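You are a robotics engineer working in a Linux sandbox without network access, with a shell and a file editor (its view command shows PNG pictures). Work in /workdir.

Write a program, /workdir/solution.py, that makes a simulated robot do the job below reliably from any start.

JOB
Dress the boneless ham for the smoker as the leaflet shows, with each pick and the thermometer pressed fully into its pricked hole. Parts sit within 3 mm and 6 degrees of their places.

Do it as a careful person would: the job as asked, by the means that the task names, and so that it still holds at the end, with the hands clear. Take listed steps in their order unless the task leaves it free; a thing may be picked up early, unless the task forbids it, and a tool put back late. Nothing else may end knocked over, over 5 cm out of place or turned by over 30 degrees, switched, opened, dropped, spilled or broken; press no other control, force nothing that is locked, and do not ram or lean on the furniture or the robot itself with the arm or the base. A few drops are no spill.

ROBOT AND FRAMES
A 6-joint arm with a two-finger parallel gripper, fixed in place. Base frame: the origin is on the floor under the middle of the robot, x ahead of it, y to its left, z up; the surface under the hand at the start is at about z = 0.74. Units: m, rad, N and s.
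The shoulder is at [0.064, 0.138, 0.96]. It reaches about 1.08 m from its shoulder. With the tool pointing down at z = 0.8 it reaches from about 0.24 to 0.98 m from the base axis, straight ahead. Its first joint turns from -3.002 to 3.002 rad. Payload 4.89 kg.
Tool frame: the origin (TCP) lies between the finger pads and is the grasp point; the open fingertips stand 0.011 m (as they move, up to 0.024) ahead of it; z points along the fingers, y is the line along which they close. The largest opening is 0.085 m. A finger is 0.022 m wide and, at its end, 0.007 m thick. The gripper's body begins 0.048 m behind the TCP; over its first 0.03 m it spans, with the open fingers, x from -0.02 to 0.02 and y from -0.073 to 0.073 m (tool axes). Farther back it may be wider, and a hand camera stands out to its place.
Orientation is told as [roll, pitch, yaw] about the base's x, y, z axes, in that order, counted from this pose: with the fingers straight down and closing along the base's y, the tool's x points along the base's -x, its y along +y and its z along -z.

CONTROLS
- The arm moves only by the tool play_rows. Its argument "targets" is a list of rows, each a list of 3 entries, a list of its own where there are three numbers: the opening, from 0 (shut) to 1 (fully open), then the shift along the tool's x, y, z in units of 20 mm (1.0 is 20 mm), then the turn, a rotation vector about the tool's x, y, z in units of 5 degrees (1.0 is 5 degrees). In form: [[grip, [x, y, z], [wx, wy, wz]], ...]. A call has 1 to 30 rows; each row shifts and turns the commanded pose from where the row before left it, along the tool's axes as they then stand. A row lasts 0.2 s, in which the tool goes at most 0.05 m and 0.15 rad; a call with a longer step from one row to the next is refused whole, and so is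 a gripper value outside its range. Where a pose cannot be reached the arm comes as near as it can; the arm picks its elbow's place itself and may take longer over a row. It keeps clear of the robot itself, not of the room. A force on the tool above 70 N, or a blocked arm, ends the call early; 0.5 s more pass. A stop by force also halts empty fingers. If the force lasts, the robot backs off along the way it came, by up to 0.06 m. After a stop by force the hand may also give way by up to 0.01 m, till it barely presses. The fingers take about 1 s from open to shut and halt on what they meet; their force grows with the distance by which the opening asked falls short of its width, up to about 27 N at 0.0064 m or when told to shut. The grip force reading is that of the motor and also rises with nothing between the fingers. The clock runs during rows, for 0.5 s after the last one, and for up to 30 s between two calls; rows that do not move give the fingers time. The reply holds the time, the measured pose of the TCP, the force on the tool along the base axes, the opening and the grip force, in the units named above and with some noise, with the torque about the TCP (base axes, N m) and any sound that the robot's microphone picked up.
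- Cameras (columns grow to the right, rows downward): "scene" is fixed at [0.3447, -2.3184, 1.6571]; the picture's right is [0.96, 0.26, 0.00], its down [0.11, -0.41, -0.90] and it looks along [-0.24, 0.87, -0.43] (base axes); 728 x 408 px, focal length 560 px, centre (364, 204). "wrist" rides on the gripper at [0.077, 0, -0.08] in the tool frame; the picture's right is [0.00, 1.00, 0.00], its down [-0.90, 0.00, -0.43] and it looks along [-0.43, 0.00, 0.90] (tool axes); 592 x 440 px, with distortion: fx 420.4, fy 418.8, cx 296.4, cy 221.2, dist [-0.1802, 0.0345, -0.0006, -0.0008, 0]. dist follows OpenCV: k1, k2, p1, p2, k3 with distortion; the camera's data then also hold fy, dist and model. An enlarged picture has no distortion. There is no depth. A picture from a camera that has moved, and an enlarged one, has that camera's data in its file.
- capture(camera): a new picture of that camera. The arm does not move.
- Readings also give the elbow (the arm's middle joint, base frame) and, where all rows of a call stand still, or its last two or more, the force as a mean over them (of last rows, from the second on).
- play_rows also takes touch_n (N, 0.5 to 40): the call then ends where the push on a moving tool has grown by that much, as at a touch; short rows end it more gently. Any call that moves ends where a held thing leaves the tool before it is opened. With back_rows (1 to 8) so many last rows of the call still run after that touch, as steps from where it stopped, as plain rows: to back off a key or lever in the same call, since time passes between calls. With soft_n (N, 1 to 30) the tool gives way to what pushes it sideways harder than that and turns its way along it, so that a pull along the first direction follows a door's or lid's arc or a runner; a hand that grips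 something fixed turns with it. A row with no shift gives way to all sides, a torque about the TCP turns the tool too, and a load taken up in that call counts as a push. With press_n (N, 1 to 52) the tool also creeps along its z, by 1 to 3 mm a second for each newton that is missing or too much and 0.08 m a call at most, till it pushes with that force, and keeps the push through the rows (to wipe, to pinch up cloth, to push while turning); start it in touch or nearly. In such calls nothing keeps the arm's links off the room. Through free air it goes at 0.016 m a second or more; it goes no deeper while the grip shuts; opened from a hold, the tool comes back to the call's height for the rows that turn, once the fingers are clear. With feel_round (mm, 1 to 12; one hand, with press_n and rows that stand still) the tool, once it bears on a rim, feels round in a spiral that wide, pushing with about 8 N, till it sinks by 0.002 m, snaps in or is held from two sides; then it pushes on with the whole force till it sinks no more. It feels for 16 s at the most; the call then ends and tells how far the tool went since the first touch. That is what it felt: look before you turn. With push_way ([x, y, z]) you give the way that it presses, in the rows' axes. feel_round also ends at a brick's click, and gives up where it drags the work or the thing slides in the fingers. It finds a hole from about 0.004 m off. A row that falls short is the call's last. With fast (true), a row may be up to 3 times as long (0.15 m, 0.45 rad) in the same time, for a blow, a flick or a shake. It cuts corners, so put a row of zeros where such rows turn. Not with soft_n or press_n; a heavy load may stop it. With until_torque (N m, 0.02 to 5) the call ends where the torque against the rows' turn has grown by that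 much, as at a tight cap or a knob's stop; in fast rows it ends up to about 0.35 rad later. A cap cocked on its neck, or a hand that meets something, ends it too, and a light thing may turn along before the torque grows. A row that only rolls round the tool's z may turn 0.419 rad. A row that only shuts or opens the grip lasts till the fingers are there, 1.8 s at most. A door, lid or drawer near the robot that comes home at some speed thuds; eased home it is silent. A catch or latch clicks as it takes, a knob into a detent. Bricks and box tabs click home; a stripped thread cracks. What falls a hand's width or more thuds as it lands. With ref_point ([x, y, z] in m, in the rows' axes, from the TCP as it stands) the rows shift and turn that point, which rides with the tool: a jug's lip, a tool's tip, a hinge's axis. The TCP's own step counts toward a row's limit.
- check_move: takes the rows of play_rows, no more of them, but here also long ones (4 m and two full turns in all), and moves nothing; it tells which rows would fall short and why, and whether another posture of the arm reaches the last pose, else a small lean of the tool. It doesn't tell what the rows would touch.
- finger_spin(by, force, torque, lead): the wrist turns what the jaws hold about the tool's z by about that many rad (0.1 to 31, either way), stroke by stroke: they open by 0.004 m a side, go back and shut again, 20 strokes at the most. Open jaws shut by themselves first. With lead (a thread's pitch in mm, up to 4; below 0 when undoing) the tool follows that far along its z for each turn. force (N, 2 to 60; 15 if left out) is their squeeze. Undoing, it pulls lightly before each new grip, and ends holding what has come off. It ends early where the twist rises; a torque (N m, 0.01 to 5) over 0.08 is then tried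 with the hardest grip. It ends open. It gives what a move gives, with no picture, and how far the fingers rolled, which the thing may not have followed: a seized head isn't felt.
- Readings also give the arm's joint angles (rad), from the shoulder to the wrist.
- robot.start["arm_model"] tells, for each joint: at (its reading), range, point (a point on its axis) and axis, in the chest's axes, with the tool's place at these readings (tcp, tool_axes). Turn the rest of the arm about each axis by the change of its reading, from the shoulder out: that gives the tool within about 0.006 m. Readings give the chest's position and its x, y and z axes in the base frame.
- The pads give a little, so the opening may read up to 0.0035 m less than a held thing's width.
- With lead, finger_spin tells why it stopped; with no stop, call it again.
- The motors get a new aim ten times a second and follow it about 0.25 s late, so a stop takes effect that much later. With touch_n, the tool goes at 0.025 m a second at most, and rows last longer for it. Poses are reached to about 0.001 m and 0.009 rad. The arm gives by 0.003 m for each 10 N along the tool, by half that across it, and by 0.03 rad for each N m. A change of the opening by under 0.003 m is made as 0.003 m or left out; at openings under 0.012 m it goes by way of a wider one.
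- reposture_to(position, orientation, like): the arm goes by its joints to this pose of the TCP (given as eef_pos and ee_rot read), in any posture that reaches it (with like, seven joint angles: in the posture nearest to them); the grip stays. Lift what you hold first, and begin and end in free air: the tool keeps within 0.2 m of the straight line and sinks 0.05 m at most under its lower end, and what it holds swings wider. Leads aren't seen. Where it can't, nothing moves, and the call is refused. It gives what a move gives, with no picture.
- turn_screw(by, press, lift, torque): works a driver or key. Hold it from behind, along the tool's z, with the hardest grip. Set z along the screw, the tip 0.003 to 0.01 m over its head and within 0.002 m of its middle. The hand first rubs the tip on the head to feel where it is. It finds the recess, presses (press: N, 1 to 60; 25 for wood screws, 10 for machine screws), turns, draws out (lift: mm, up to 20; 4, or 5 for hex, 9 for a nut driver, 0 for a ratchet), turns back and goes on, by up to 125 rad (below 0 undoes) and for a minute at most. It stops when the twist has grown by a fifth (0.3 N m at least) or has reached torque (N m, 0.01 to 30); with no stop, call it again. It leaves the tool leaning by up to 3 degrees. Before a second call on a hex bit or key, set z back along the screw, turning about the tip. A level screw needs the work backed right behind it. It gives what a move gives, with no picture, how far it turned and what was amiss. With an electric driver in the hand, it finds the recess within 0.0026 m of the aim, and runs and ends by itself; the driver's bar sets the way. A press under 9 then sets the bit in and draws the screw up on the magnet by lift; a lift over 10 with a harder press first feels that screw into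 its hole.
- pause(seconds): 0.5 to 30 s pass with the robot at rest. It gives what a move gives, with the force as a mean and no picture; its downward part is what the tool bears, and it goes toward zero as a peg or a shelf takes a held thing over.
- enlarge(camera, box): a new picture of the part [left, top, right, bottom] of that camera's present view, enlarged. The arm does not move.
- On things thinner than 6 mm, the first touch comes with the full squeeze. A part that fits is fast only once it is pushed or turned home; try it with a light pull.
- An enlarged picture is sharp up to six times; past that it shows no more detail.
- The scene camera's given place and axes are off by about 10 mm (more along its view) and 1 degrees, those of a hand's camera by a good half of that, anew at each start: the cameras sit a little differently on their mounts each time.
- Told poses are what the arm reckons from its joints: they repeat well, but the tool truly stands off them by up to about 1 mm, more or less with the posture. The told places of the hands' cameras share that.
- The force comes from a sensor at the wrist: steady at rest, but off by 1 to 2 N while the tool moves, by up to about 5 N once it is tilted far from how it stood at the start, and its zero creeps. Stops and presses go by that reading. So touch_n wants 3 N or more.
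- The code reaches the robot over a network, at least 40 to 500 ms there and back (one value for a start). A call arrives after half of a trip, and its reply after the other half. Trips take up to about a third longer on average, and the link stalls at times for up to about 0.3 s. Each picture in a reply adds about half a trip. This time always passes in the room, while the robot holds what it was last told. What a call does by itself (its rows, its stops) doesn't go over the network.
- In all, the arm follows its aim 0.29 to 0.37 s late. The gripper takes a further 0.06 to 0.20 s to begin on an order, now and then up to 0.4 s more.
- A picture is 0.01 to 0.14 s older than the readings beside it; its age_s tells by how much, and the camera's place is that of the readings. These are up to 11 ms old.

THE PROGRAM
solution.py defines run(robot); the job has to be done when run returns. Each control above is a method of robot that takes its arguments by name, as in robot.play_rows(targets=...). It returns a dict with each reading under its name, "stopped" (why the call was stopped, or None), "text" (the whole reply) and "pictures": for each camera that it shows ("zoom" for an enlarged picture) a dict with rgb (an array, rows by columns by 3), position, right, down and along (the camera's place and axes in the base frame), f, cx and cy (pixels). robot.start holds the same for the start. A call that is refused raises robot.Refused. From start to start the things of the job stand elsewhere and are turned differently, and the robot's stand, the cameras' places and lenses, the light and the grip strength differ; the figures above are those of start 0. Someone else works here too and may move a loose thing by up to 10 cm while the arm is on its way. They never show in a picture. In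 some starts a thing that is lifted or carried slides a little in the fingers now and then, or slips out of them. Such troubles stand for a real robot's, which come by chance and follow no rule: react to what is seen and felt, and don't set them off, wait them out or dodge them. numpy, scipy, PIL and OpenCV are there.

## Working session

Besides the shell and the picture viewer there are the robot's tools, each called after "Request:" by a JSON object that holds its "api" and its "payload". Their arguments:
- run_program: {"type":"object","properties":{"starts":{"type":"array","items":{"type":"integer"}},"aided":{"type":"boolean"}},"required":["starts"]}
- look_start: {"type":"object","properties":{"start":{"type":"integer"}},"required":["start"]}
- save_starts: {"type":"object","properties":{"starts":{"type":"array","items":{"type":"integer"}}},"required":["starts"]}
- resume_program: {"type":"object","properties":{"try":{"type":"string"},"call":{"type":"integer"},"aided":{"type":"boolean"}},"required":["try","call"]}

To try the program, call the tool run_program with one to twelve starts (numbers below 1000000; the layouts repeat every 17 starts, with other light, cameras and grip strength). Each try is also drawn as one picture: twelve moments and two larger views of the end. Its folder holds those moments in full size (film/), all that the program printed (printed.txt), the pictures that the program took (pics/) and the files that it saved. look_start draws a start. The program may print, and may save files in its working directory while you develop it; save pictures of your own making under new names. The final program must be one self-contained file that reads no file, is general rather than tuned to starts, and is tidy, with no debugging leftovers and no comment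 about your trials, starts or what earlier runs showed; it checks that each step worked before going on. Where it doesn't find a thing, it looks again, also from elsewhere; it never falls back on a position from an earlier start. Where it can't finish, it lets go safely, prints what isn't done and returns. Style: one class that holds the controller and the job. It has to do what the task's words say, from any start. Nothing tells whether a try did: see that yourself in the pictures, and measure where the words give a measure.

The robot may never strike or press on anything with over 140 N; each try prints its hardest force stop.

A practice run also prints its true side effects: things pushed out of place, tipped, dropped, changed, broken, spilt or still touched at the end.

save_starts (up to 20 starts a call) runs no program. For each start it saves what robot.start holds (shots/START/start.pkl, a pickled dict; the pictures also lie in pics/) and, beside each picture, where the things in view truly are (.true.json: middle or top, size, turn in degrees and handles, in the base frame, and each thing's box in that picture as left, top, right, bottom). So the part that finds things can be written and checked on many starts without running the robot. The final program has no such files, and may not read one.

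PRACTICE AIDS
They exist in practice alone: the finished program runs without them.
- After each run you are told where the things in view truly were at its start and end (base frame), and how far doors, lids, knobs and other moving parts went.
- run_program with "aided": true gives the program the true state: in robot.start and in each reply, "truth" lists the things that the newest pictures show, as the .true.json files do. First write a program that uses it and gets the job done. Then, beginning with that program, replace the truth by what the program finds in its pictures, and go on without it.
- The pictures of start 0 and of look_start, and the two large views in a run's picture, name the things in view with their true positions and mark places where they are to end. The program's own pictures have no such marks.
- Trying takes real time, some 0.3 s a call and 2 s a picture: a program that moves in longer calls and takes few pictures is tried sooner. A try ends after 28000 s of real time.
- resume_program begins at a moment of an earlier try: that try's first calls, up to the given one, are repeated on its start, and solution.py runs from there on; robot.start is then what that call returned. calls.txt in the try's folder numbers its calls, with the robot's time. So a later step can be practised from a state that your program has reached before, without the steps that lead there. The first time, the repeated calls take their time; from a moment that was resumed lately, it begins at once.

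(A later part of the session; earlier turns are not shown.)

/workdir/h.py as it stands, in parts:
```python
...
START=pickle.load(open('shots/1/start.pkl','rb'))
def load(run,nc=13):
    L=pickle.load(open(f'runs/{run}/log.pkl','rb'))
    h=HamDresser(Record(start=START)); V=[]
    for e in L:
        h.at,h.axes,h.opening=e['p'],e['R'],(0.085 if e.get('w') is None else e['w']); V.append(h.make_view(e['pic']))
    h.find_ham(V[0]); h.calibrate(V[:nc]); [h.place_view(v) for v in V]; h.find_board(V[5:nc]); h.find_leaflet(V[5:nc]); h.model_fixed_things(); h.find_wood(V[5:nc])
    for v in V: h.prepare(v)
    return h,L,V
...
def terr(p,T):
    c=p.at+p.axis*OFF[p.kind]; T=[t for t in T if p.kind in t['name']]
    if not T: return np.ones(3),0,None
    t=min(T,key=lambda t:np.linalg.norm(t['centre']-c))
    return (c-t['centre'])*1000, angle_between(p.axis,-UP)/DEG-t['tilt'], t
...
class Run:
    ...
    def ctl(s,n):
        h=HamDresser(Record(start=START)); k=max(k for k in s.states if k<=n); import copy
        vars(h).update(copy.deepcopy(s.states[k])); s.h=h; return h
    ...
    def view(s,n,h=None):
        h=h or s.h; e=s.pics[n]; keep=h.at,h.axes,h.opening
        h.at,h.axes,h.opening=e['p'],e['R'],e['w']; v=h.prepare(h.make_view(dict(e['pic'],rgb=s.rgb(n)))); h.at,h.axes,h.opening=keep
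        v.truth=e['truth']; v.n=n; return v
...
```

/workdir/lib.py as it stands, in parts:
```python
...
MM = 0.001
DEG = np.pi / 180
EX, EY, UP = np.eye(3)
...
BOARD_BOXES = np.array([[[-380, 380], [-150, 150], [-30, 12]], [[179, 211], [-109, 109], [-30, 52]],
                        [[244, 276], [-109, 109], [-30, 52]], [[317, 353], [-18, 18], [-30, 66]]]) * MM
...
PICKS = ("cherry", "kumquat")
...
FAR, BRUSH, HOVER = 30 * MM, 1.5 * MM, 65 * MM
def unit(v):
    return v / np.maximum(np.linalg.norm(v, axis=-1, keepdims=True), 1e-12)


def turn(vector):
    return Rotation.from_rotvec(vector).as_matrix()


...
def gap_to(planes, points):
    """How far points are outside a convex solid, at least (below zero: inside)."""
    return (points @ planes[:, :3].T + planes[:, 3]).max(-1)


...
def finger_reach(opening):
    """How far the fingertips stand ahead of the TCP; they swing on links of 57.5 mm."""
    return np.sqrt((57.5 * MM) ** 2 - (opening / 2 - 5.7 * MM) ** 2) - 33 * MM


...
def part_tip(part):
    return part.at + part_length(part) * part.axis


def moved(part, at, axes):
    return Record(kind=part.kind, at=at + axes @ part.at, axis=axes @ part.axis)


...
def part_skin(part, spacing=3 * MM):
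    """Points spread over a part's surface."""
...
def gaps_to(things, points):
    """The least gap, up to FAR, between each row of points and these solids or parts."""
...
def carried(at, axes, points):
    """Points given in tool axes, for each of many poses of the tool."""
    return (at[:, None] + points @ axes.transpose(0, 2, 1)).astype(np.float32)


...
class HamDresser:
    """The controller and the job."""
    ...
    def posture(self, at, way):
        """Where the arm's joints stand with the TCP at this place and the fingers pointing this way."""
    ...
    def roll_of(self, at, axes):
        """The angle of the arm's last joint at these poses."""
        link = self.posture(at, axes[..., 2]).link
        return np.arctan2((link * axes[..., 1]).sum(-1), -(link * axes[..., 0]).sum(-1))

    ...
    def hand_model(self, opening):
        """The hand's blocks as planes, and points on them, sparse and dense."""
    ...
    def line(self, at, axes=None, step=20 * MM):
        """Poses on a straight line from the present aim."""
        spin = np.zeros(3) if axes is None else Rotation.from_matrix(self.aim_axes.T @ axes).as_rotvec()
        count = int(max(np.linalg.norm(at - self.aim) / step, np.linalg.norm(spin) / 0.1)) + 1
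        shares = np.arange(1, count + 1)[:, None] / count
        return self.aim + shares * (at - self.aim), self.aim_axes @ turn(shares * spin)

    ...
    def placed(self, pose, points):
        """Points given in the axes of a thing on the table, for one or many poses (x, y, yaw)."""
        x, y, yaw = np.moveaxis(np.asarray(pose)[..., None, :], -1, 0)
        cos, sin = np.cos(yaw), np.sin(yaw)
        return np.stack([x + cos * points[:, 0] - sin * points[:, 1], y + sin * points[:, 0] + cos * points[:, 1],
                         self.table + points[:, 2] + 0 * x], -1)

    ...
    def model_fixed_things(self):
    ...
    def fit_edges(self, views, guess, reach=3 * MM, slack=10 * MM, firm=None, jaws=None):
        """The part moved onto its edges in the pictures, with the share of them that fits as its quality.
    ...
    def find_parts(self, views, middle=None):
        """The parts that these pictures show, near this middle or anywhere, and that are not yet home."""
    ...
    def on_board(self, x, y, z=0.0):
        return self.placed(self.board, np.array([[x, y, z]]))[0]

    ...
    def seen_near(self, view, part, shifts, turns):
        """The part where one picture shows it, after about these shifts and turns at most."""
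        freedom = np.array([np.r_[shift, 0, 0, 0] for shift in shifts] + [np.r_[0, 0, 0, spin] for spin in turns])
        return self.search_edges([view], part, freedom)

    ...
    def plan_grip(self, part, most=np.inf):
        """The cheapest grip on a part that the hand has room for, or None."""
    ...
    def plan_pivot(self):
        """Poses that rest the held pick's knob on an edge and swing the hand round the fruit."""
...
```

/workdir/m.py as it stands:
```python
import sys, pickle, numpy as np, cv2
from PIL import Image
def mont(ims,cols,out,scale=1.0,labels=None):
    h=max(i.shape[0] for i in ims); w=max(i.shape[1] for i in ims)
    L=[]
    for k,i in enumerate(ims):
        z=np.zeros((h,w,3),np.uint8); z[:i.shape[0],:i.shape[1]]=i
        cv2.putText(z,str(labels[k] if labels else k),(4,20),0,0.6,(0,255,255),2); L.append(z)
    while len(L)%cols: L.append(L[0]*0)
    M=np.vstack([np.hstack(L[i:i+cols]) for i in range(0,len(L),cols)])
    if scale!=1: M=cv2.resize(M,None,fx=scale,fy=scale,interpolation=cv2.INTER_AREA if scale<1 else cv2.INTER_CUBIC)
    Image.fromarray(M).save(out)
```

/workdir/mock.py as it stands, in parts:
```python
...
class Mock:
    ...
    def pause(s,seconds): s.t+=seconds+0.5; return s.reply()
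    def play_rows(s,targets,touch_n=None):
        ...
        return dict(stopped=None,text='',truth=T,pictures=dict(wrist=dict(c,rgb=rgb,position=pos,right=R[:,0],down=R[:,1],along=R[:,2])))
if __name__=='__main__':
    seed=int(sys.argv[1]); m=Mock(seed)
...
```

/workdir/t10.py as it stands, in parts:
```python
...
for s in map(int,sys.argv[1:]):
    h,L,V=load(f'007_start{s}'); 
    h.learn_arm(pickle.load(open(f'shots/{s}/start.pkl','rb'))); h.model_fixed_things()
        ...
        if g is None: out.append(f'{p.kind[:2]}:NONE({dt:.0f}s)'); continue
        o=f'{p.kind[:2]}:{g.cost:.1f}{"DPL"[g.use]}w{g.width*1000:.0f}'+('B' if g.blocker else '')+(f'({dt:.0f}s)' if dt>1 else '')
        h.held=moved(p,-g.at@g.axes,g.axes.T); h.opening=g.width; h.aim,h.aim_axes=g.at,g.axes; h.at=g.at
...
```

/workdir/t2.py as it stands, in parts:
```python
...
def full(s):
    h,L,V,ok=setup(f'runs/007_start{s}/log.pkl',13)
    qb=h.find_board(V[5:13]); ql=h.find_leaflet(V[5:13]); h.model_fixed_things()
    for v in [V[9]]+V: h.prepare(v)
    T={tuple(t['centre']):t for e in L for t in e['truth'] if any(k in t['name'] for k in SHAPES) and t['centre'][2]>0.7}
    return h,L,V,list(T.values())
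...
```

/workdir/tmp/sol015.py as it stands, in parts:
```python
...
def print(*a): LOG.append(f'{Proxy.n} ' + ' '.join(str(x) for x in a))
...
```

View /workdir/tmp/a.png

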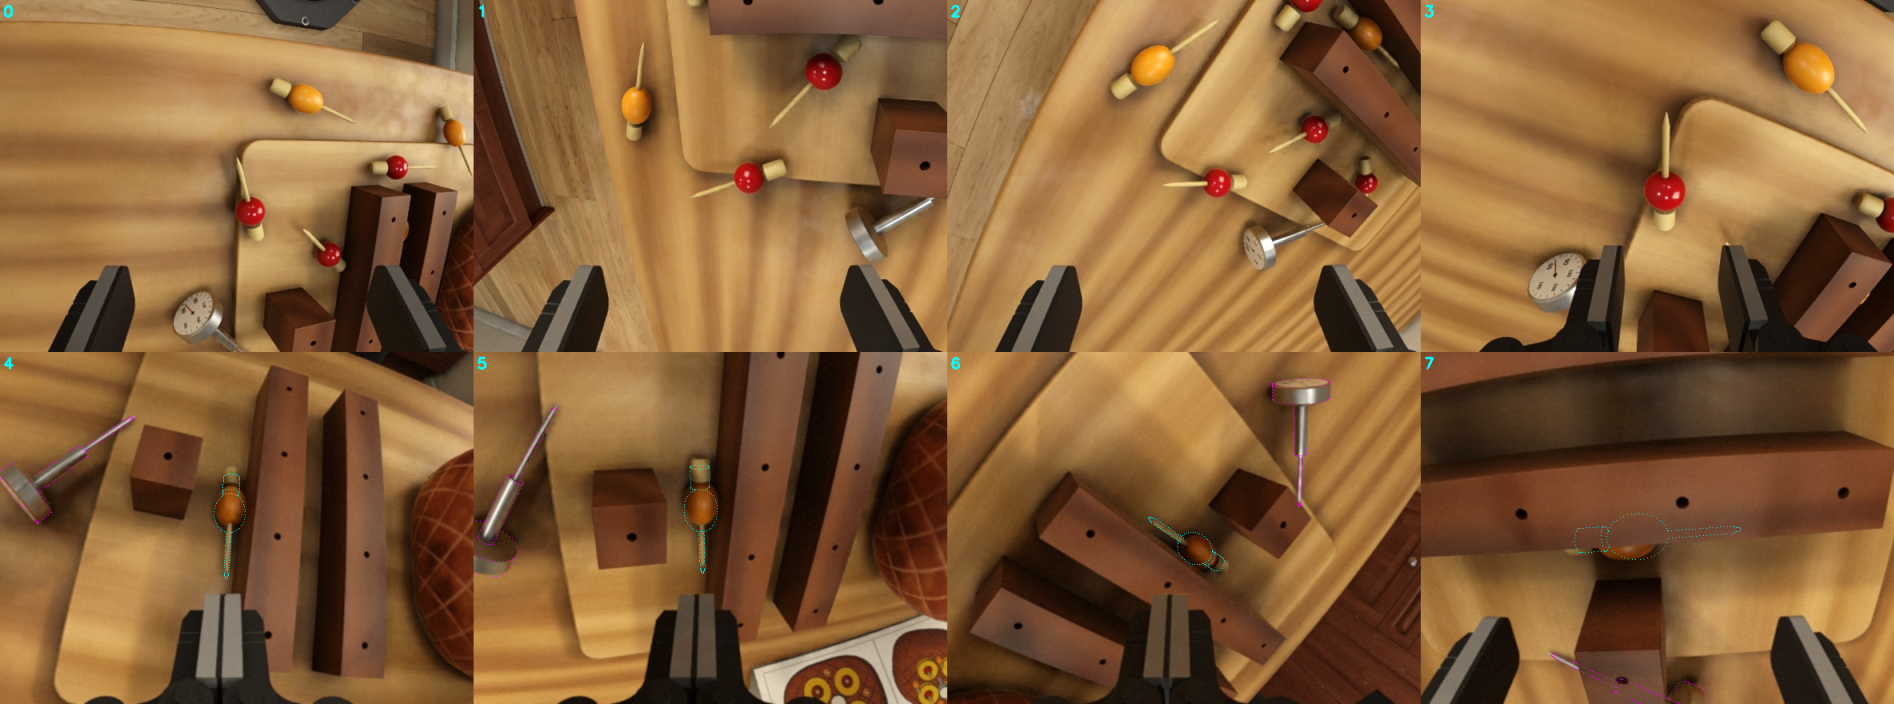

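```bash
cd /workdir && export OMP_NUM_THREADS=1 && cat > t20.py <<'E'
from h import *
R=Run('015_start4'); h=R.ctl(362)
p=[q for q in h.loose if q.kind=='kumquat'][0]; g=h.plan_grip(p)
print('tip in tool',(part_tip(p)-g.at)@g.axes*1000,'knob',(p.at-0.03*p.axis-g.at)@g.axes*1000, finger_reach(g.width)*1000)
R=Run('015_start7'); h=R.ctl(292)
v=[R.view(n) for n in (288,290,292)]
part=min((q for q in h.find_parts(v,None) if q.kind=='cherry'),key=lambda q:np.linalg.norm(q.at-R.pics[294]['p']))
h.loose=[q for q in h.loose if np.linalg.norm(q.at-part.at)>0.01]
g=h.plan_grip(part); h.held=moved(part,-g.at@g.axes,g.axes.T); h.opening=0.0209; h.at=g.at+g.back*HOVER
at,axes=h.plan_pivot()
loc=lambda P:(P-[*h.board[:2],h.table])@turn(UP*h.board[2])*1000
print('centre',loc(at[0]+axes[0]@h.held.at),'axis',(axes[0]@h.held.axis)@turn(UP*h.board[2]))
for a,x in zip(at,axes):
    hand=carried(a[None],x[None],h.hand_model(h.opening).dense)
    print({k:round(float(gaps_to([s],hand)[0]*1000),1) for k,s in h.solids.items() if gaps_to([s],hand)[0]<0.02}, round(float(gaps_to(h.loose,hand)[0]*1000),1), round(float(h.roll_of(a,x)),2), min(gap_to(s.planes,h.posture(a,x[:,2]).joints).min() for s in h.solids.values()).round(3))
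T=v[0].truth
for t in R.pics[286]['truth']+T: print(t['name'],loc(np.array(t['centre'])))
E
python t20.py | head -50; cat runs/015_start7/printed.txt | tail -5 | cut -c1-300
```

```text
tip in tool [13.  39.4  4. ] knob [  1.  -39.4  11. ] 13.516771169117064
centre [296.3  -0.   63. ] axis [-0.9  0.  -0.4]
{'ham': 18.9, 'outer rack': 8.8, 'block': 8.3} 30.0 1.0 0.135
{'outer rack': 9.6, 'block': 8.1} 30.0 1.0 0.153
{'outer rack': 9.3, 'block': 8.1} 30.0 0.99 0.17
{'outer rack': 9.6, 'block': 8.2} 30.0 0.98 0.185
{'outer rack': 9.8, 'block': 8.5} 30.0 0.96 0.197
{'outer rack': 9.5, 'block': 8.8} 30.0 0.94 0.216
{'outer rack': 9.6, 'block': 9.3} 30.0 0.92 0.235
{'outer rack': 9.2, 'block': 9.4} 30.0 0.89 0.254
{'outer rack': 8.7, 'block': 8.3} 30.0 0.86 0.255
{'outer rack': 8.3, 'block': 7.4} 30.0 0.83 0.251
{'outer rack': 8.7, 'block': 6.6} 30.0 0.79 0.244
{'outer rack': 9.9, 'block': 5.7} 30.0 0.75 0.235
{'outer rack': 10.2, 'block': 4.1} 30.0 0.7 0.224
{'outer rack': 10.8, 'block': 3.4} 30.0 0.65 0.21
pineapple ring [-40.4 -30.2 107.6]
pineapple ring [ 43.   53.2 107.6]
pineapple ring [ 43.  -30.3 107.6]
pineapple ring [-39.7  51.1 107.6]
cherry pick [308.9 -58.6  23.6]
cherry pick [ 380.3 -106.    23.6]
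cherry pick [ 226.9 -127.9   23.6]
kumquat pick [ 145.5 -152.6   19.6]
kumquat pick [221.9 -57.9  21.6]
kumquat pick [ 320.2 -178.8   11.6]
kumquat pick [219.8 139.4  23.6]
meat thermometer [386.   25.6  16.6]
boneless ham [ 1.3 10.1 56.6]
carving board [ 1.3  0.2 32.6]
ham garnish leaflet [-64.4 300.7 132.6]
pineapple ring [-40.4 -30.2 107.6]
pineapple ring [ 43.   53.2 107.6]
pineapple ring [ 43.  -30.3 107.6]
pineapple ring [-39.7  51.1 107.6]
cherry pick [308.9 -58.6  23.6]
cherry pick [ 380.3 -106.    23.6]
cherry pick [ 226.9 -127.9   23.6]
cherry pick [316.7  53.9  23.6]
kumquat pick [ 145.5 -152.6   19.6]
kumquat pick [221.9 -57.9  21.6]
kumquat pick [ 320.2 -178.8   11.6]
kumquat pick [219.8 139.4  23.6]
meat thermometer [386.   25.6  16.6]
carving board [ 1.3  0.2 32.6]
```

View /workdir/runs/015_start7/film/11_752s.png

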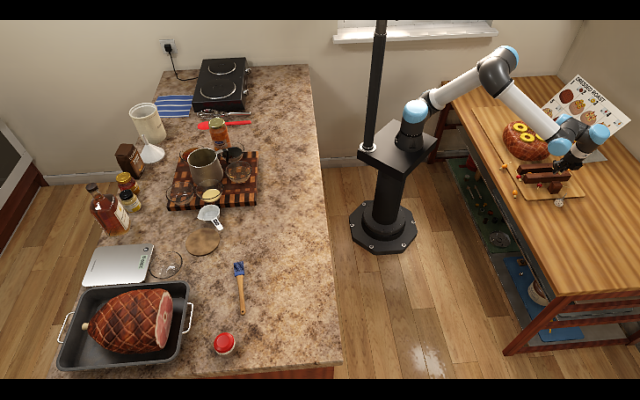

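```bash
cd /workdir && export OMP_NUM_THREADS=1 && cat > t21.py <<'E'
from h import *
import copy
out={}
for s,run in {0:'015',1:'015',3:'015',4:'015',7:'015',10:'015',12:'015',15:'015',2:'014',5:'014',6:'014',8:'014',11:'014',13:'013',16:'011'}.items():
    try:
        R=Run(f'{run}_start{s}'); st=R.states[min(R.states)]; out[s]=st; print(s,len(st['loose']),list(st['solids']))
    except Exception as e: print(s,'fail',repr(e))
for s in (9,14):
    h,L,V=load(f'007_start{s}'); h.loose=h.find_parts(V[1:13]); out[s]=copy.deepcopy({k:v for k,v in vars(h).items() if k not in('robot','hands','rng')}); print(s,len(h.loose))
pickle.dump(out,open('tmp/layouts.pkl','wb'))
E
python t21.py
```

```text
0 13 ['table', 'ham', 'leaflet', 'stand', 'board', 'inner rack', 'outer rack', 'block', 'end wall', 'back wall', 'shelf']
1 13 ['table', 'ham', 'leaflet', 'stand', 'board', 'inner rack', 'outer rack', 'block', 'end wall', 'back wall', 'shelf']
3 13 ['table', 'ham', 'leaflet', 'stand', 'board', 'inner rack', 'outer rack', 'block', 'end wall', 'back wall', 'shelf']
4 13 ['table', 'ham', 'leaflet', 'stand', 'board', 'inner rack', 'outer rack', 'block', 'end wall', 'back wall', 'shelf']
7 13 ['table', 'ham', 'leaflet', 'stand', 'board', 'inner rack', 'outer rack', 'block', 'end wall', 'back wall', 'shelf']
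10 13 ['table', 'ham', 'leaflet', 'stand', 'board', 'inner rack', 'outer rack', 'block', 'end wall', 'back wall', 'shelf']
12 13 ['table', 'ham', 'leaflet', 'stand', 'board', 'inner rack', 'outer rack', 'block', 'end wall', 'back wall', 'shelf']
15 13 ['table', 'ham', 'leaflet', 'stand', 'board', 'inner rack', 'outer rack', 'block', 'end wall', 'back wall', 'shelf']
2 13 ['table', 'ham', 'leaflet', 'stand', 'board', 'inner rack', 'outer rack', 'block']
5 13 ['table', 'ham', 'leaflet', 'stand', 'board', 'inner rack', 'outer rack', 'block']
6 13 ['table', 'ham', 'leaflet', 'stand', 'board', 'inner rack', 'outer rack', 'block']
8 13 ['table', 'ham', 'leaflet', 'stand', 'board', 'inner rack', 'outer rack', 'block']
11 13 ['table', 'ham', 'leaflet', 'stand', 'board', 'inner rack', 'outer rack', 'block']
13 fail ValueError('min() iterable argument is empty')
16 fail TypeError('list indices must be integers or slices, not str')
9 13
14 13
```

```bash
cd /workdir && export OMP_NUM_THREADS=1 && cat > t21.py <<'E'
from h import *
import copy
out=pickle.load(open('tmp/layouts.pkl','rb'))
h,L,V=load('007_start13'); h.loose=h.find_parts(V[1:13]); out[13]=copy.deepcopy({k:v for k,v in vars(h).items() if k not in('robot','hands','rng')}); print(len(h.loose))
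L=pickle.load(open('runs/011_start16/log.pkl','rb')); print(len(L),L[0].keys() if L else None); print(os.listdir('runs/011_start16/pics'))
pickle.dump(out,open('tmp/layouts.pkl','wb'))
E
python t21.py; cat > lay.py <<'E'
from h import *
import copy
LAY=pickle.load(open('tmp/layouts.pkl','rb'))
def ctl(s):
    h=HamDresser(Record(start=START)); vars(h).update(copy.deepcopy(LAY[s])); h.model_fixed_things(); return h
def loc(h,P): return (P-[*h.board[:2],h.table])@turn(UP*h.board[2])*1000
def scheme(h,labels=(),k=0.62,extra=()):
    im=np.full((int(470*k),int(960*k),3),235,np.uint8); px=lambda P:((loc(h,P)[...,:2]*[1,-1]+[470,240])*k).astype(np.int32)
    cv2.rectangle(im,tuple(px(h.on_board(-.38,-.15)).tolist()),tuple(px(h.on_board(.38,.15)).tolist()),(215,195,160),-1)
    for b in BOARD_BOXES[1:]: cv2.rectangle(im,tuple(px(h.on_board(b[0,0],b[1,0])).tolist()),tuple(px(h.on_board(b[0,1],b[1,1])).tolist()),(130,90,60),-1)
    cv2.ellipse(im,tuple(px(h.ham.at).tolist()),(int(132*k),int(107*k)),0,0,360,(190,120,100),-1)
    cv2.line(im,*[tuple(px(p).tolist()) for p in h.placed(h.leaflet,np.array([[-.21,0,0],[.21,0,0]]))],(90,90,200),2)
    for p in h.loose:
        for u in px(part_skin(p,0.0015)): cv2.circle(im,tuple(u.tolist()),0,{'ring':(220,200,0),'cherry':(220,0,0),'kumquat':(255,140,0),'thermometer':(90,90,90)}[p.kind],-1)
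    for P in extra:
        for u in px(P): cv2.circle(im,tuple(u.tolist()),0,(0,0,255),-1)
    for p,t in labels: cv2.putText(im,t,tuple((px(p.at)+[6,-6]).tolist()),0,0.4,(0,0,0),1)
    return im
if __name__=='__main__':
    ims=[]
    for s in sorted(LAY):
        h=ctl(s); lab=[]
        for p in h.loose:
            g=h.plan_grip(p); t='X' if g is None else 'DPL'[g.use]+f'{g.cost:.0f}'+('' if g.width>0.02 and abs(g.station)<.001 else f'w{g.width*1000:.0f}')+('b' if g.blocker else '')
            if g is None or g.cost>3 : lab.append((p,t))
        ims.append(scheme(h,lab))
    mont(ims,3,'tmp/a.png',labels=sorted(LAY))
E
time python lay.py
```

```text
13
13 dict_keys(['pic', 'p', 'R', 'truth', 'w'])
['115_wrist.png', '096_wrist.json', '032_wrist.json', '067_wrist.png', '000_scene.png', '037_wrist.json', '042_wrist.png', '046_wrist.json', '004_wrist.json', '009_wrist.png', '021_wrist.json', '000_wrist.json', '000_scene.json', '004_wrist.png', '111_wrist.json', '111_wrist.png', '032_wrist.png', '027_wrist.json', '096_wrist.png', '037_wrist.png', '000_wrist.png', '009_wrist.json', '027_wrist.png', '115_wrist.json', '015_wrist.json', '021_wrist.png', '042_wrist.json', '015_wrist.png', '046_wrist.png', '067_wrist.json']
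real	3m38.585s
user	3m31.171s
sys	0m7.249s
```

View /workdir/tmp/a.png

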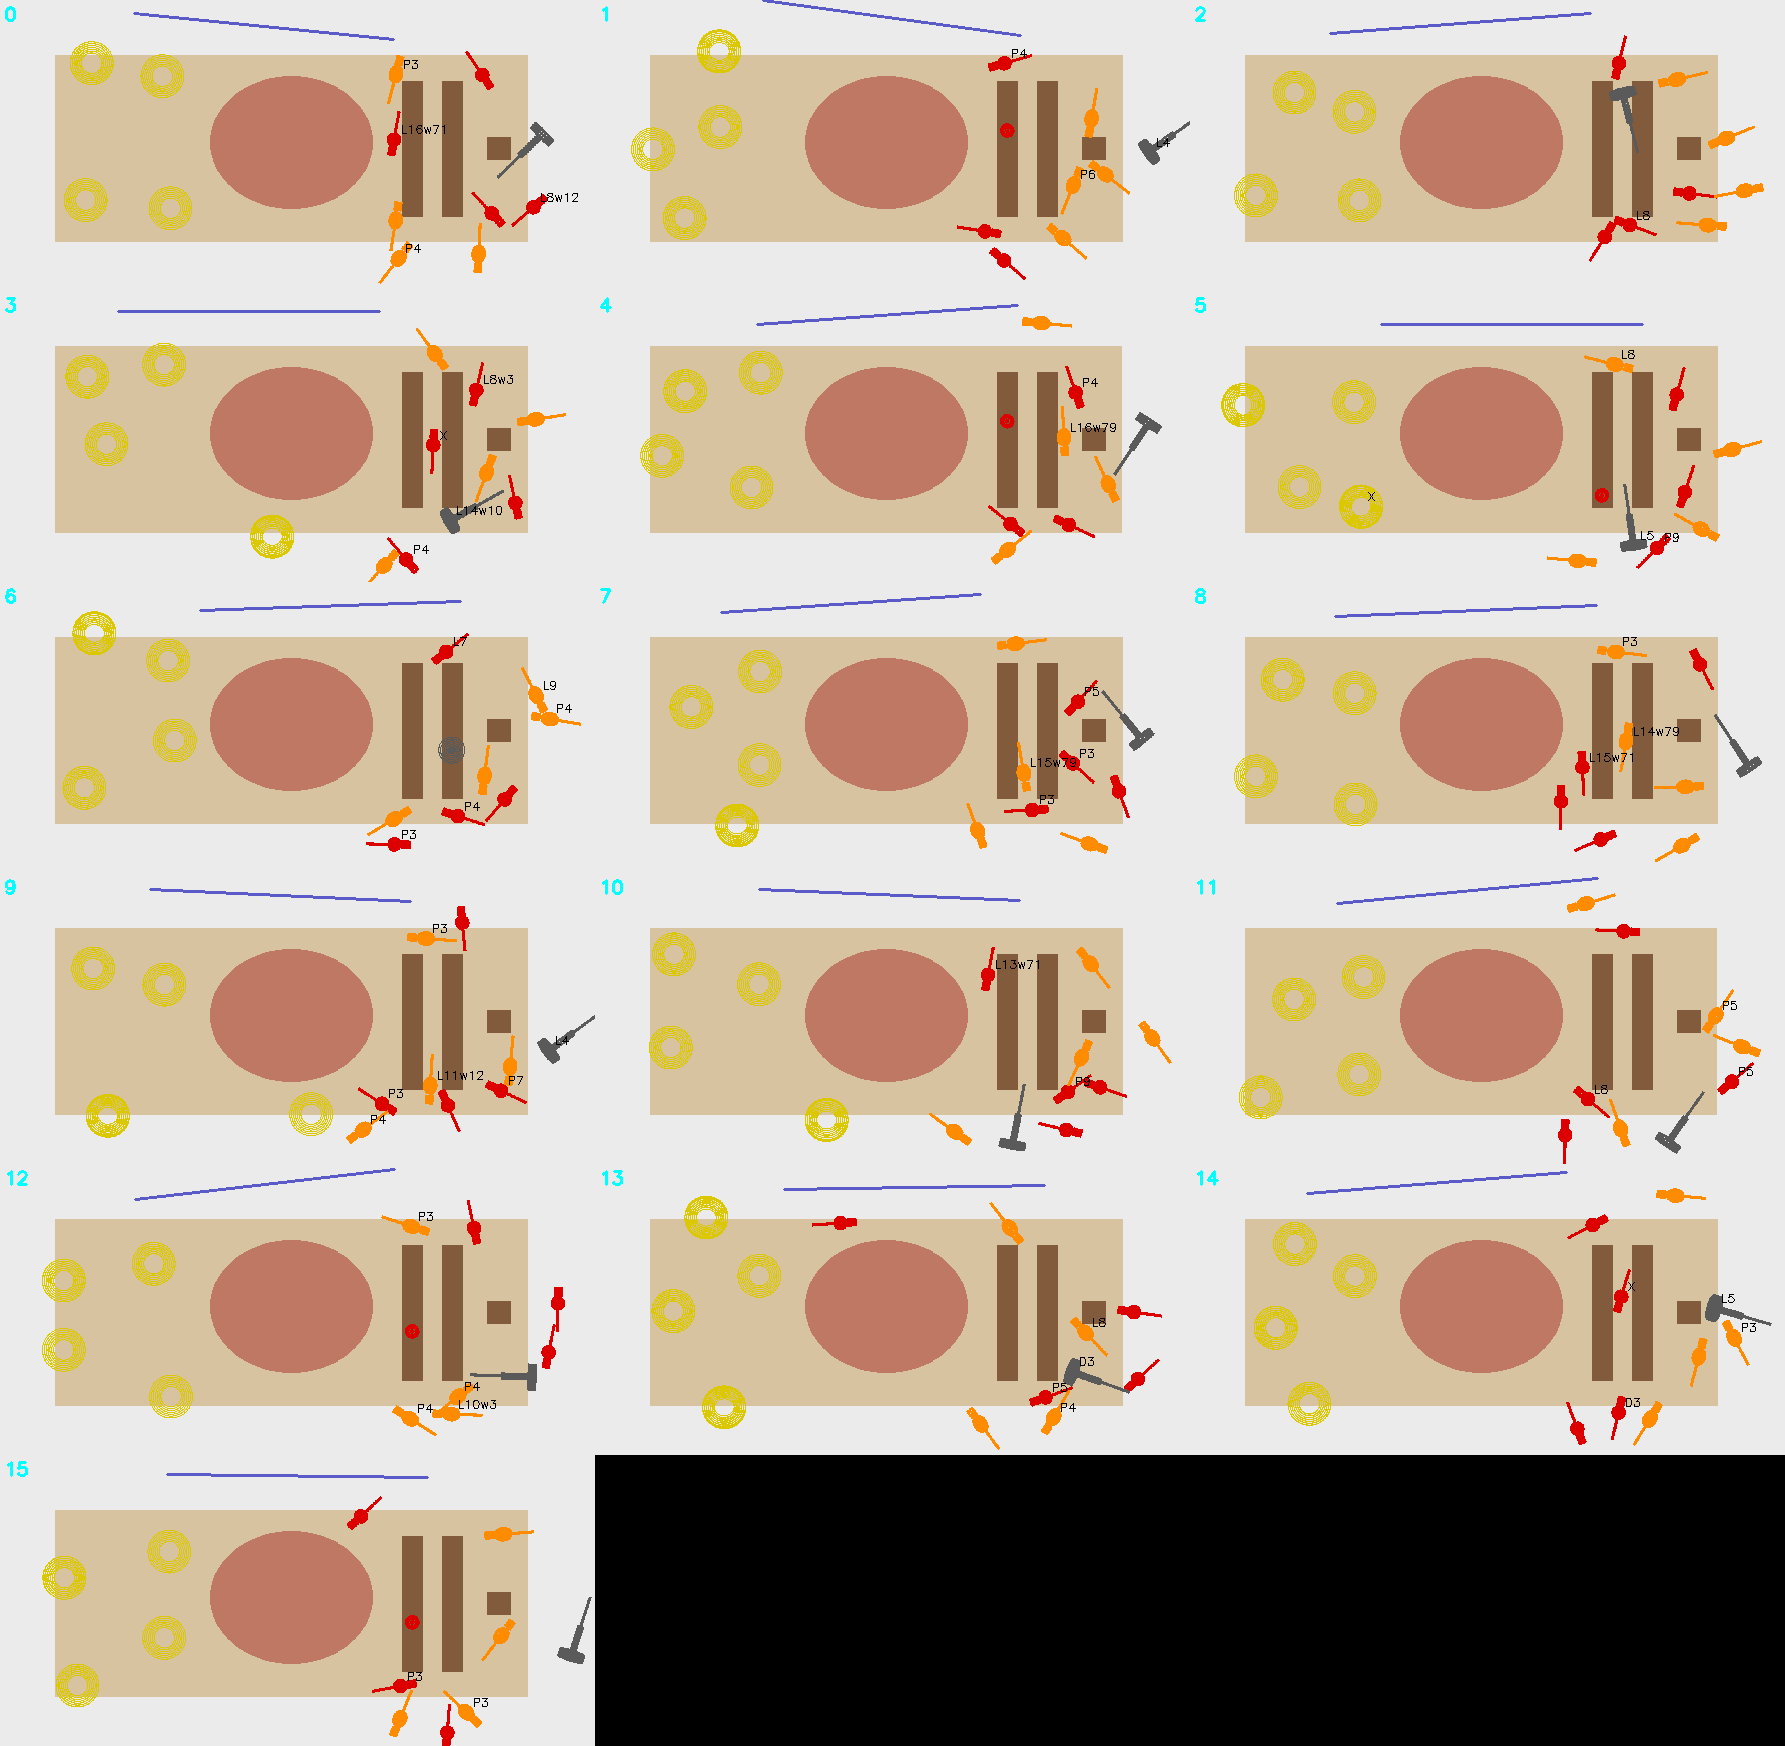

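```bash
cd /workdir && cat solution.py; cat runs/016_start10/printed.txt | cut -c1-400; awk '$1>=221 && $1<=238' runs/015_start10/log.txt | cut -c1-200; sed -n '229,236p' runs/015_start10/calls.txt; ls runs/016_start10 runs/016_start10/pics | tail -20
```

```text
def run(robot):
    z=[0,0,0]
    robot.capture(camera='wrist')
    for w in (22,18.7):
        r=robot.play_rows(targets=[[w/85,z,z]]*2); print(w,r['grip_width'],r['finger_force'],r['ft_force'],r['stopped'],[l for l in r['text'].split('\n') if 'heard' in l])
        robot.capture(camera='wrist')
22 0.0221 0.1 [-1.4, 0.6, 0.1] None []
18.7 0.0271 0.1 [-0.4, 0.5, -1.4] None []
221 == advance cherry [3, 4] t=490
227 examine cherry m0.60 M2.04 err [ 1.2 -0.5  0.2] dtilt 0 tilt 101 moved [ 0.1  0.3 -0.3]
227 take cherry cost 8.1 P w 22 open 30 lean 101 ay -0.17 tilt 2 
230   feel 6.0 True [-0.   0.5  0.6] F [0.6 0.2 0.9]
234   last look 0.56 held w 18.0 asked 15.4 f 9.3
234 pivot
237 Trying again: the hand has no room to set the cherry in.
229 512.4 s capture
230 516.1 s play_rows
231 517.6 s play_rows
232 519.3 s play_rows
233 520.4 s play_rows
234 523.1 s play_rows
235 528.4 s play_rows
236 533.8 s play_rows
runs/016_start10:
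calls.txt
film
film.png
pics
printed.txt
solution.py

runs/016_start10/pics:
269_wrist.json
269_wrist.png
272_wrist.json
272_wrist.png
274_wrist.json
274_wrist.png
```

```bash
cd /workdir && cat > solution.py <<'E'
def run(robot):
    z=[0,0,0]
    def show(t,r): print(t,r['time_s'],r['grip_width'],r['finger_force'],r['ft_force'],r['stopped'],[l for l in r['text'].split('\n') if 'heard' in l])
    r=robot.play_rows(targets=[[22/85,z,z]]*2); show(22,r)
    robot.enlarge(camera='wrist',box=[196,250,396,400])
    for k in range(3): show('p',robot.pause(seconds=0.5))
    r=robot.play_rows(targets=[[18.7/85,z,z]]*2); show(18.7,r); print(r['text'])
    robot.enlarge(camera='wrist',box=[196,250,396,400])
    for k in range(3): show('p',robot.pause(seconds=0.5))
    robot.enlarge(camera='wrist',box=[196,250,396,400])
    r=robot.play_rows(targets=[[40/85,z,z]]*2); show(40,r)
    robot.enlarge(camera='wrist',box=[196,250,396,400])
E
```

```text
(no output)
```

Request:
{"api": "resume_program", "payload": {"try": "015_start10", "call": 230}}

```text
start 10: the program ran to its end; ended at 527 s after 13 calls; force stops 0; side effects: garnish cherry0 broken; garnish kumquat0 is still touched; picture: runs/017_start10/film.png
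truly, at the start (base frame, m): pineapple ring middle [0.39, 0.716, 0.758], turned -45.0 degrees; pineapple ring middle [0.327, 0.846, 0.758], turned 79.0 degrees; pineapple ring middle [0.313, 0.484, 0.756], turned -150.0 degrees; cherry pick middle [0.63, 0.24, 0.764], turned -99.0 degrees; cherry pick middle [0.666, 0.202, 0.764], turned -154.0 degrees; cherry pick middle [0.57, 0.208, 0.752], turned 31.0 degrees; kumquat pick middle [0.665, 0.262, 0.764], turned 103.0 degrees; kumquat pick middle [0.444, 0.334, 0.752], turned -178.0 degrees; kumquat pick middle [0.776, 0.197, 0.752], turned -2.0 degrees; kumquat pick middle [0.791, 0.352, 0.764], turned 167.0 degrees; meat thermometer middle [0.535, 0.271, 0.758], turned 34.0 degrees
truly, at the end (base frame, m): pineapple ring middle [0.442, 0.535, 0.848], turned 30.0 degrees; pineapple ring middle [0.501, 0.593, 0.848], turned 57.0 degrees; pineapple ring middle [0.559, 0.535, 0.848], turned 174.0 degrees; cherry pick middle [0.63, 0.241, 0.764], turned -95.0 degrees; kumquat pick middle [0.663, 0.262, 0.761], turned 104.0 degrees; kumquat pick middle [0.776, 0.197, 0.752], turned -2.0 degrees; kumquat pick middle [0.791, 0.352, 0.764], turned 167.0 degrees; meat thermometer middle [0.534, 0.274, 0.757], turned 102.0 degrees; carving board middle [0.493, 0.528, 0.773], turned -45.0 degrees; boneless ham middle [0.5, 0.535, 0.797], turned -45.0 degrees
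22 517.6 0.0221 0.0 [-1.1, 0.2, -0.4] None []
p 518.7 0.0221 0.0 [-0.7, 0.6, -0.3] None []
p 519.8 0.0221 0.1 [-0.7, 0.2, -0.3] None []
p 520.8 0.0221 0.2 [-0.5, 0.4, -0.1] None []
18.7 522.5 0.0269 0.0 [-0.2, 0.5, -1.4] None []
time_s: 522.5
eef_pos: [0.6277, 0.2389, 0.7807]
ee_rot: [-0.038, 0.005, 2.838]
ft_force: [-0.2, 0.5, -1.4]
mean force: [-0.25, 0.29, -1.0]
wrist_torque: [-0.07, 0.0, 0.01]
grip_width: 0.0269
finger_force: 0.0
joint angles: [0.166, 0.585, 0.0, 1.833, 2.44, 1.539, -2.67]
elbow: [0.2901, 0.046, 1.3139]
joints allow a turn about the tool's z of: [5.585, -0.349]
chest position: [0.0, 0.0001, 0.96]
chest axes: [[1.0, 0.0, 0.0], [0.0, 1.0, 0.0], [0.0, 0.0, 1.0]]
p 523.7 0.0187 0.0 [-0.3, 0.2, -1.2] None []
p 524.7 0.0187 0.1 [-0.2, 0.4, -1.4] None []
p 525.8 0.0187 0.0 [-0.5, 0.4, -1.2] None []
40 527.3 0.0401 0.0 [-0.2, 0.3, -1.3] None []
```

```bash
cd /workdir && export OMP_NUM_THREADS=1 && python - <<'E'
import glob,numpy as np
from PIL import Image
from m import mont
fs=sorted(glob.glob('runs/017_start10/pics/*zoom*.png')); print(fs)
mont([np.array(Image.open(f).convert('RGB')) for f in fs],4,'tmp/a.png',0.7)
E
```

```text
['runs/017_start10/pics/271_zoom.png', 'runs/017_start10/pics/276_zoom.png', 'runs/017_start10/pics/280_zoom.png', 'runs/017_start10/pics/282_zoom.png']
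```

View /workdir/tmp/a.png

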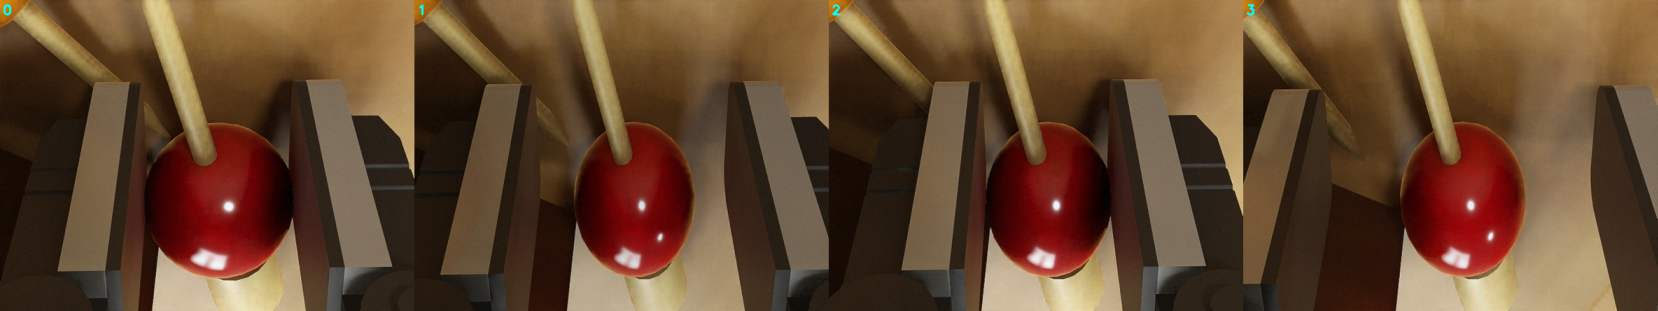

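```bash
cd /workdir && export OMP_NUM_THREADS=1 && cat > t22.py <<'E'
from h import *
import re
def variant(h,view,mode):
    part, jaws = moved(h.held, view.tool_at, view.tool_axes), view.tool_axes[:, 1]
    sight, lean = unit(part.at - view.at), (8 if part.kind in PICKS else 3) * DEG
    X,Z=view.tool_axes[:,0],view.tool_axes[:,2]
    turns=[lean * jaws, 0.6 * lean * np.cross(jaws, part.axis)]
    if mode=='old':
        found = h.seen_near(view, part, [3 * MM * np.cross(sight, jaws), 0.7 * MM * jaws, 0.7 * MM * sight],turns)
        slide = found.at - part.at
        found.at = found.at - sight * (slide @ sight)
        slid = np.linalg.norm(found.at - part.at) > 1.5 * MM
        fit = h.fit_edges([view], found, MM, 2 * MM, None if slid else sight, jaws)
    elif mode=='z':
        found = h.seen_near(view, part, [3.5 * MM * Z, 0.7 * MM * jaws],turns)
        fit = h.fit_edges([view], found, MM, 2 * MM, X, jaws)
    elif mode=='zfree':
        found = h.seen_near(view, part, [3.5 * MM * Z, 0.7 * MM * jaws],turns)
        fit = h.fit_edges([view], found, MM, 2 * MM, None, jaws)
    elif mode=='free':
        found = h.seen_near(view, part, [3.5 * MM * Z, 0.7 * MM * jaws,1.5*MM*X],turns)
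        fit = h.fit_edges([view], found, MM, 2 * MM, None, jaws)
    return fit,found.match,sight
modes=['old','z','zfree','free']; res=[]
for s in sys.argv[1:]:
    R=Run(f'015_start{s}'); first=False
    for l in open(f'runs/015_start{s}/log.txt'):
        w=l.split()
        if len(w)<2: continue
        if w[1]=='take': first=True; piv=w[5]
        if w[1]=='measure' and first:
            first=False; n=int(w[0]); h=R.ctl(n-1); v=R.view(n)
            ham=[t for p in R.pics.values() for t in p['truth'] if t['name']=='boneless ham'][0]
            bias=np.r_[(h.ham.at-ham['centre'])[:2],h.ham.at[2]-0.842]*1000
            row=[]
            for m in modes:
                fit,match,sight=variant(h,v,m); e,dt,t=terr(fit,v.truth); e=e-bias
                row+= [e@sight if h.held.kind!='ring' else e@v.tool_axes[:,0],match]
            res.append((h.held.kind,piv,row)); 
            if h.held.kind=='thermometer' or abs(row[0])>2.5: print(s,n,h.held.kind,piv,np.round(row[::2],1),np.round(row[1::2],2)*100)
pickle.dump(res,open(f'tmp/r{sys.argv[1]}.pkl','wb'))
E
(python t22.py 0 1 3 7 & python t22.py 4 10 12 15; wait); python - <<'E'
import pickle,numpy as np
np.set_printoptions(precision=2,suppress=True)
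r=pickle.load(open('/workdir/tmp/r0.pkl','rb'))+pickle.load(open('/workdir/tmp/r4.pkl','rb'))
for k in sorted({(a,b) for a,b,_ in r}):
    A=np.array([c for a,b,c in r if (a,b)==k]); print(k,len(A),'mean',A[:,::2].mean(0),'sd',A[:,::2].std(0),'max',abs(A[:,::2]).max(0),'match',A[:,1::2].mean(0),A[:,1::2].min(0))
E
```

```text
0 150 cherry P [ 2.8 -0.2 -0.3  4.2] [42. 39. 39. 41.]
0 173 cherry P [ 2.8 -0.8 -0.5  3.6] [40. 37. 37. 42.]
0 270 cherry P [ 3.2 -0.1 -0.3  3.7] [44. 41. 41. 45.]
0 293 cherry P [ 3.7 -1.6 -0.8  4.6] [44. 39. 40. 44.]
0 363 cherry P [ 3.2 -0.5 -1.1  3.4] [46. 40. 41. 45.]
0 545 thermometer D [-3.1 -3.5 -2.3  3.4] [48. 42. 42. 46.]
1 168 cherry P [ 2.6 -0.9 -1.5  5.5] [45. 39. 39. 45.]
1 456 thermometer D [0.6 1.1 0.8 6.4] [49. 48. 48. 48.]
10 176 cherry P [ 2.9  0.5 -1.5  5.8] [41. 40. 40. 41.]
12 185 cherry P [2.6 1.9 1.5 4.8] [39. 37. 37. 40.]
12 389 thermometer D [-0.6 -1.2 -1.1 -1. ] [48. 47. 46. 48.]
15 461 thermometer D [-0.6 -1.3 -1.2  1.8] [44. 42. 42. 44.]
('cherry', 'D') 4 mean [0.35 0.09 0.83 5.22] sd [0.42 0.49 0.52 0.19] max [1.02 0.74 1.49 5.51] match [0.37 0.33 0.33 0.4 ] [0.35 0.31 0.31 0.38]
('cherry', 'P') 30 mean [ 1.27 -0.35 -0.49  4.5 ] sd [1.47 1.04 1.08 1.59] max [3.68 1.93 3.61 8.95] match [0.4  0.37 0.37 0.42] [0.3  0.27 0.27 0.3 ]
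('kumquat', 'P') 20 mean [ 0.56  0.26 -0.02  1.08] sd [1.24 0.89 0.94 1.78] max [2.37 1.99 2.26 3.84] match [0.44 0.43 0.43 0.45] [0.39 0.39 0.39 0.4 ]
('ring', 'D') 33 mean [ 0.6   0.26 -0.68 -1.3 ] sd [0.55 0.38 0.49 0.54] max [2.44 1.28 1.68 2.21] match [0.49 0.43 0.43 0.5 ] [0.3  0.31 0.31 0.42]
('thermometer', 'D') 4 mean [-0.92 -1.22 -0.94  2.66] sd [1.37 1.64 1.13 2.67] max [3.13 3.49 2.33 6.4 ] match [0.47 0.45 0.44 0.46] [0.44 0.42 0.42 0.44]
```

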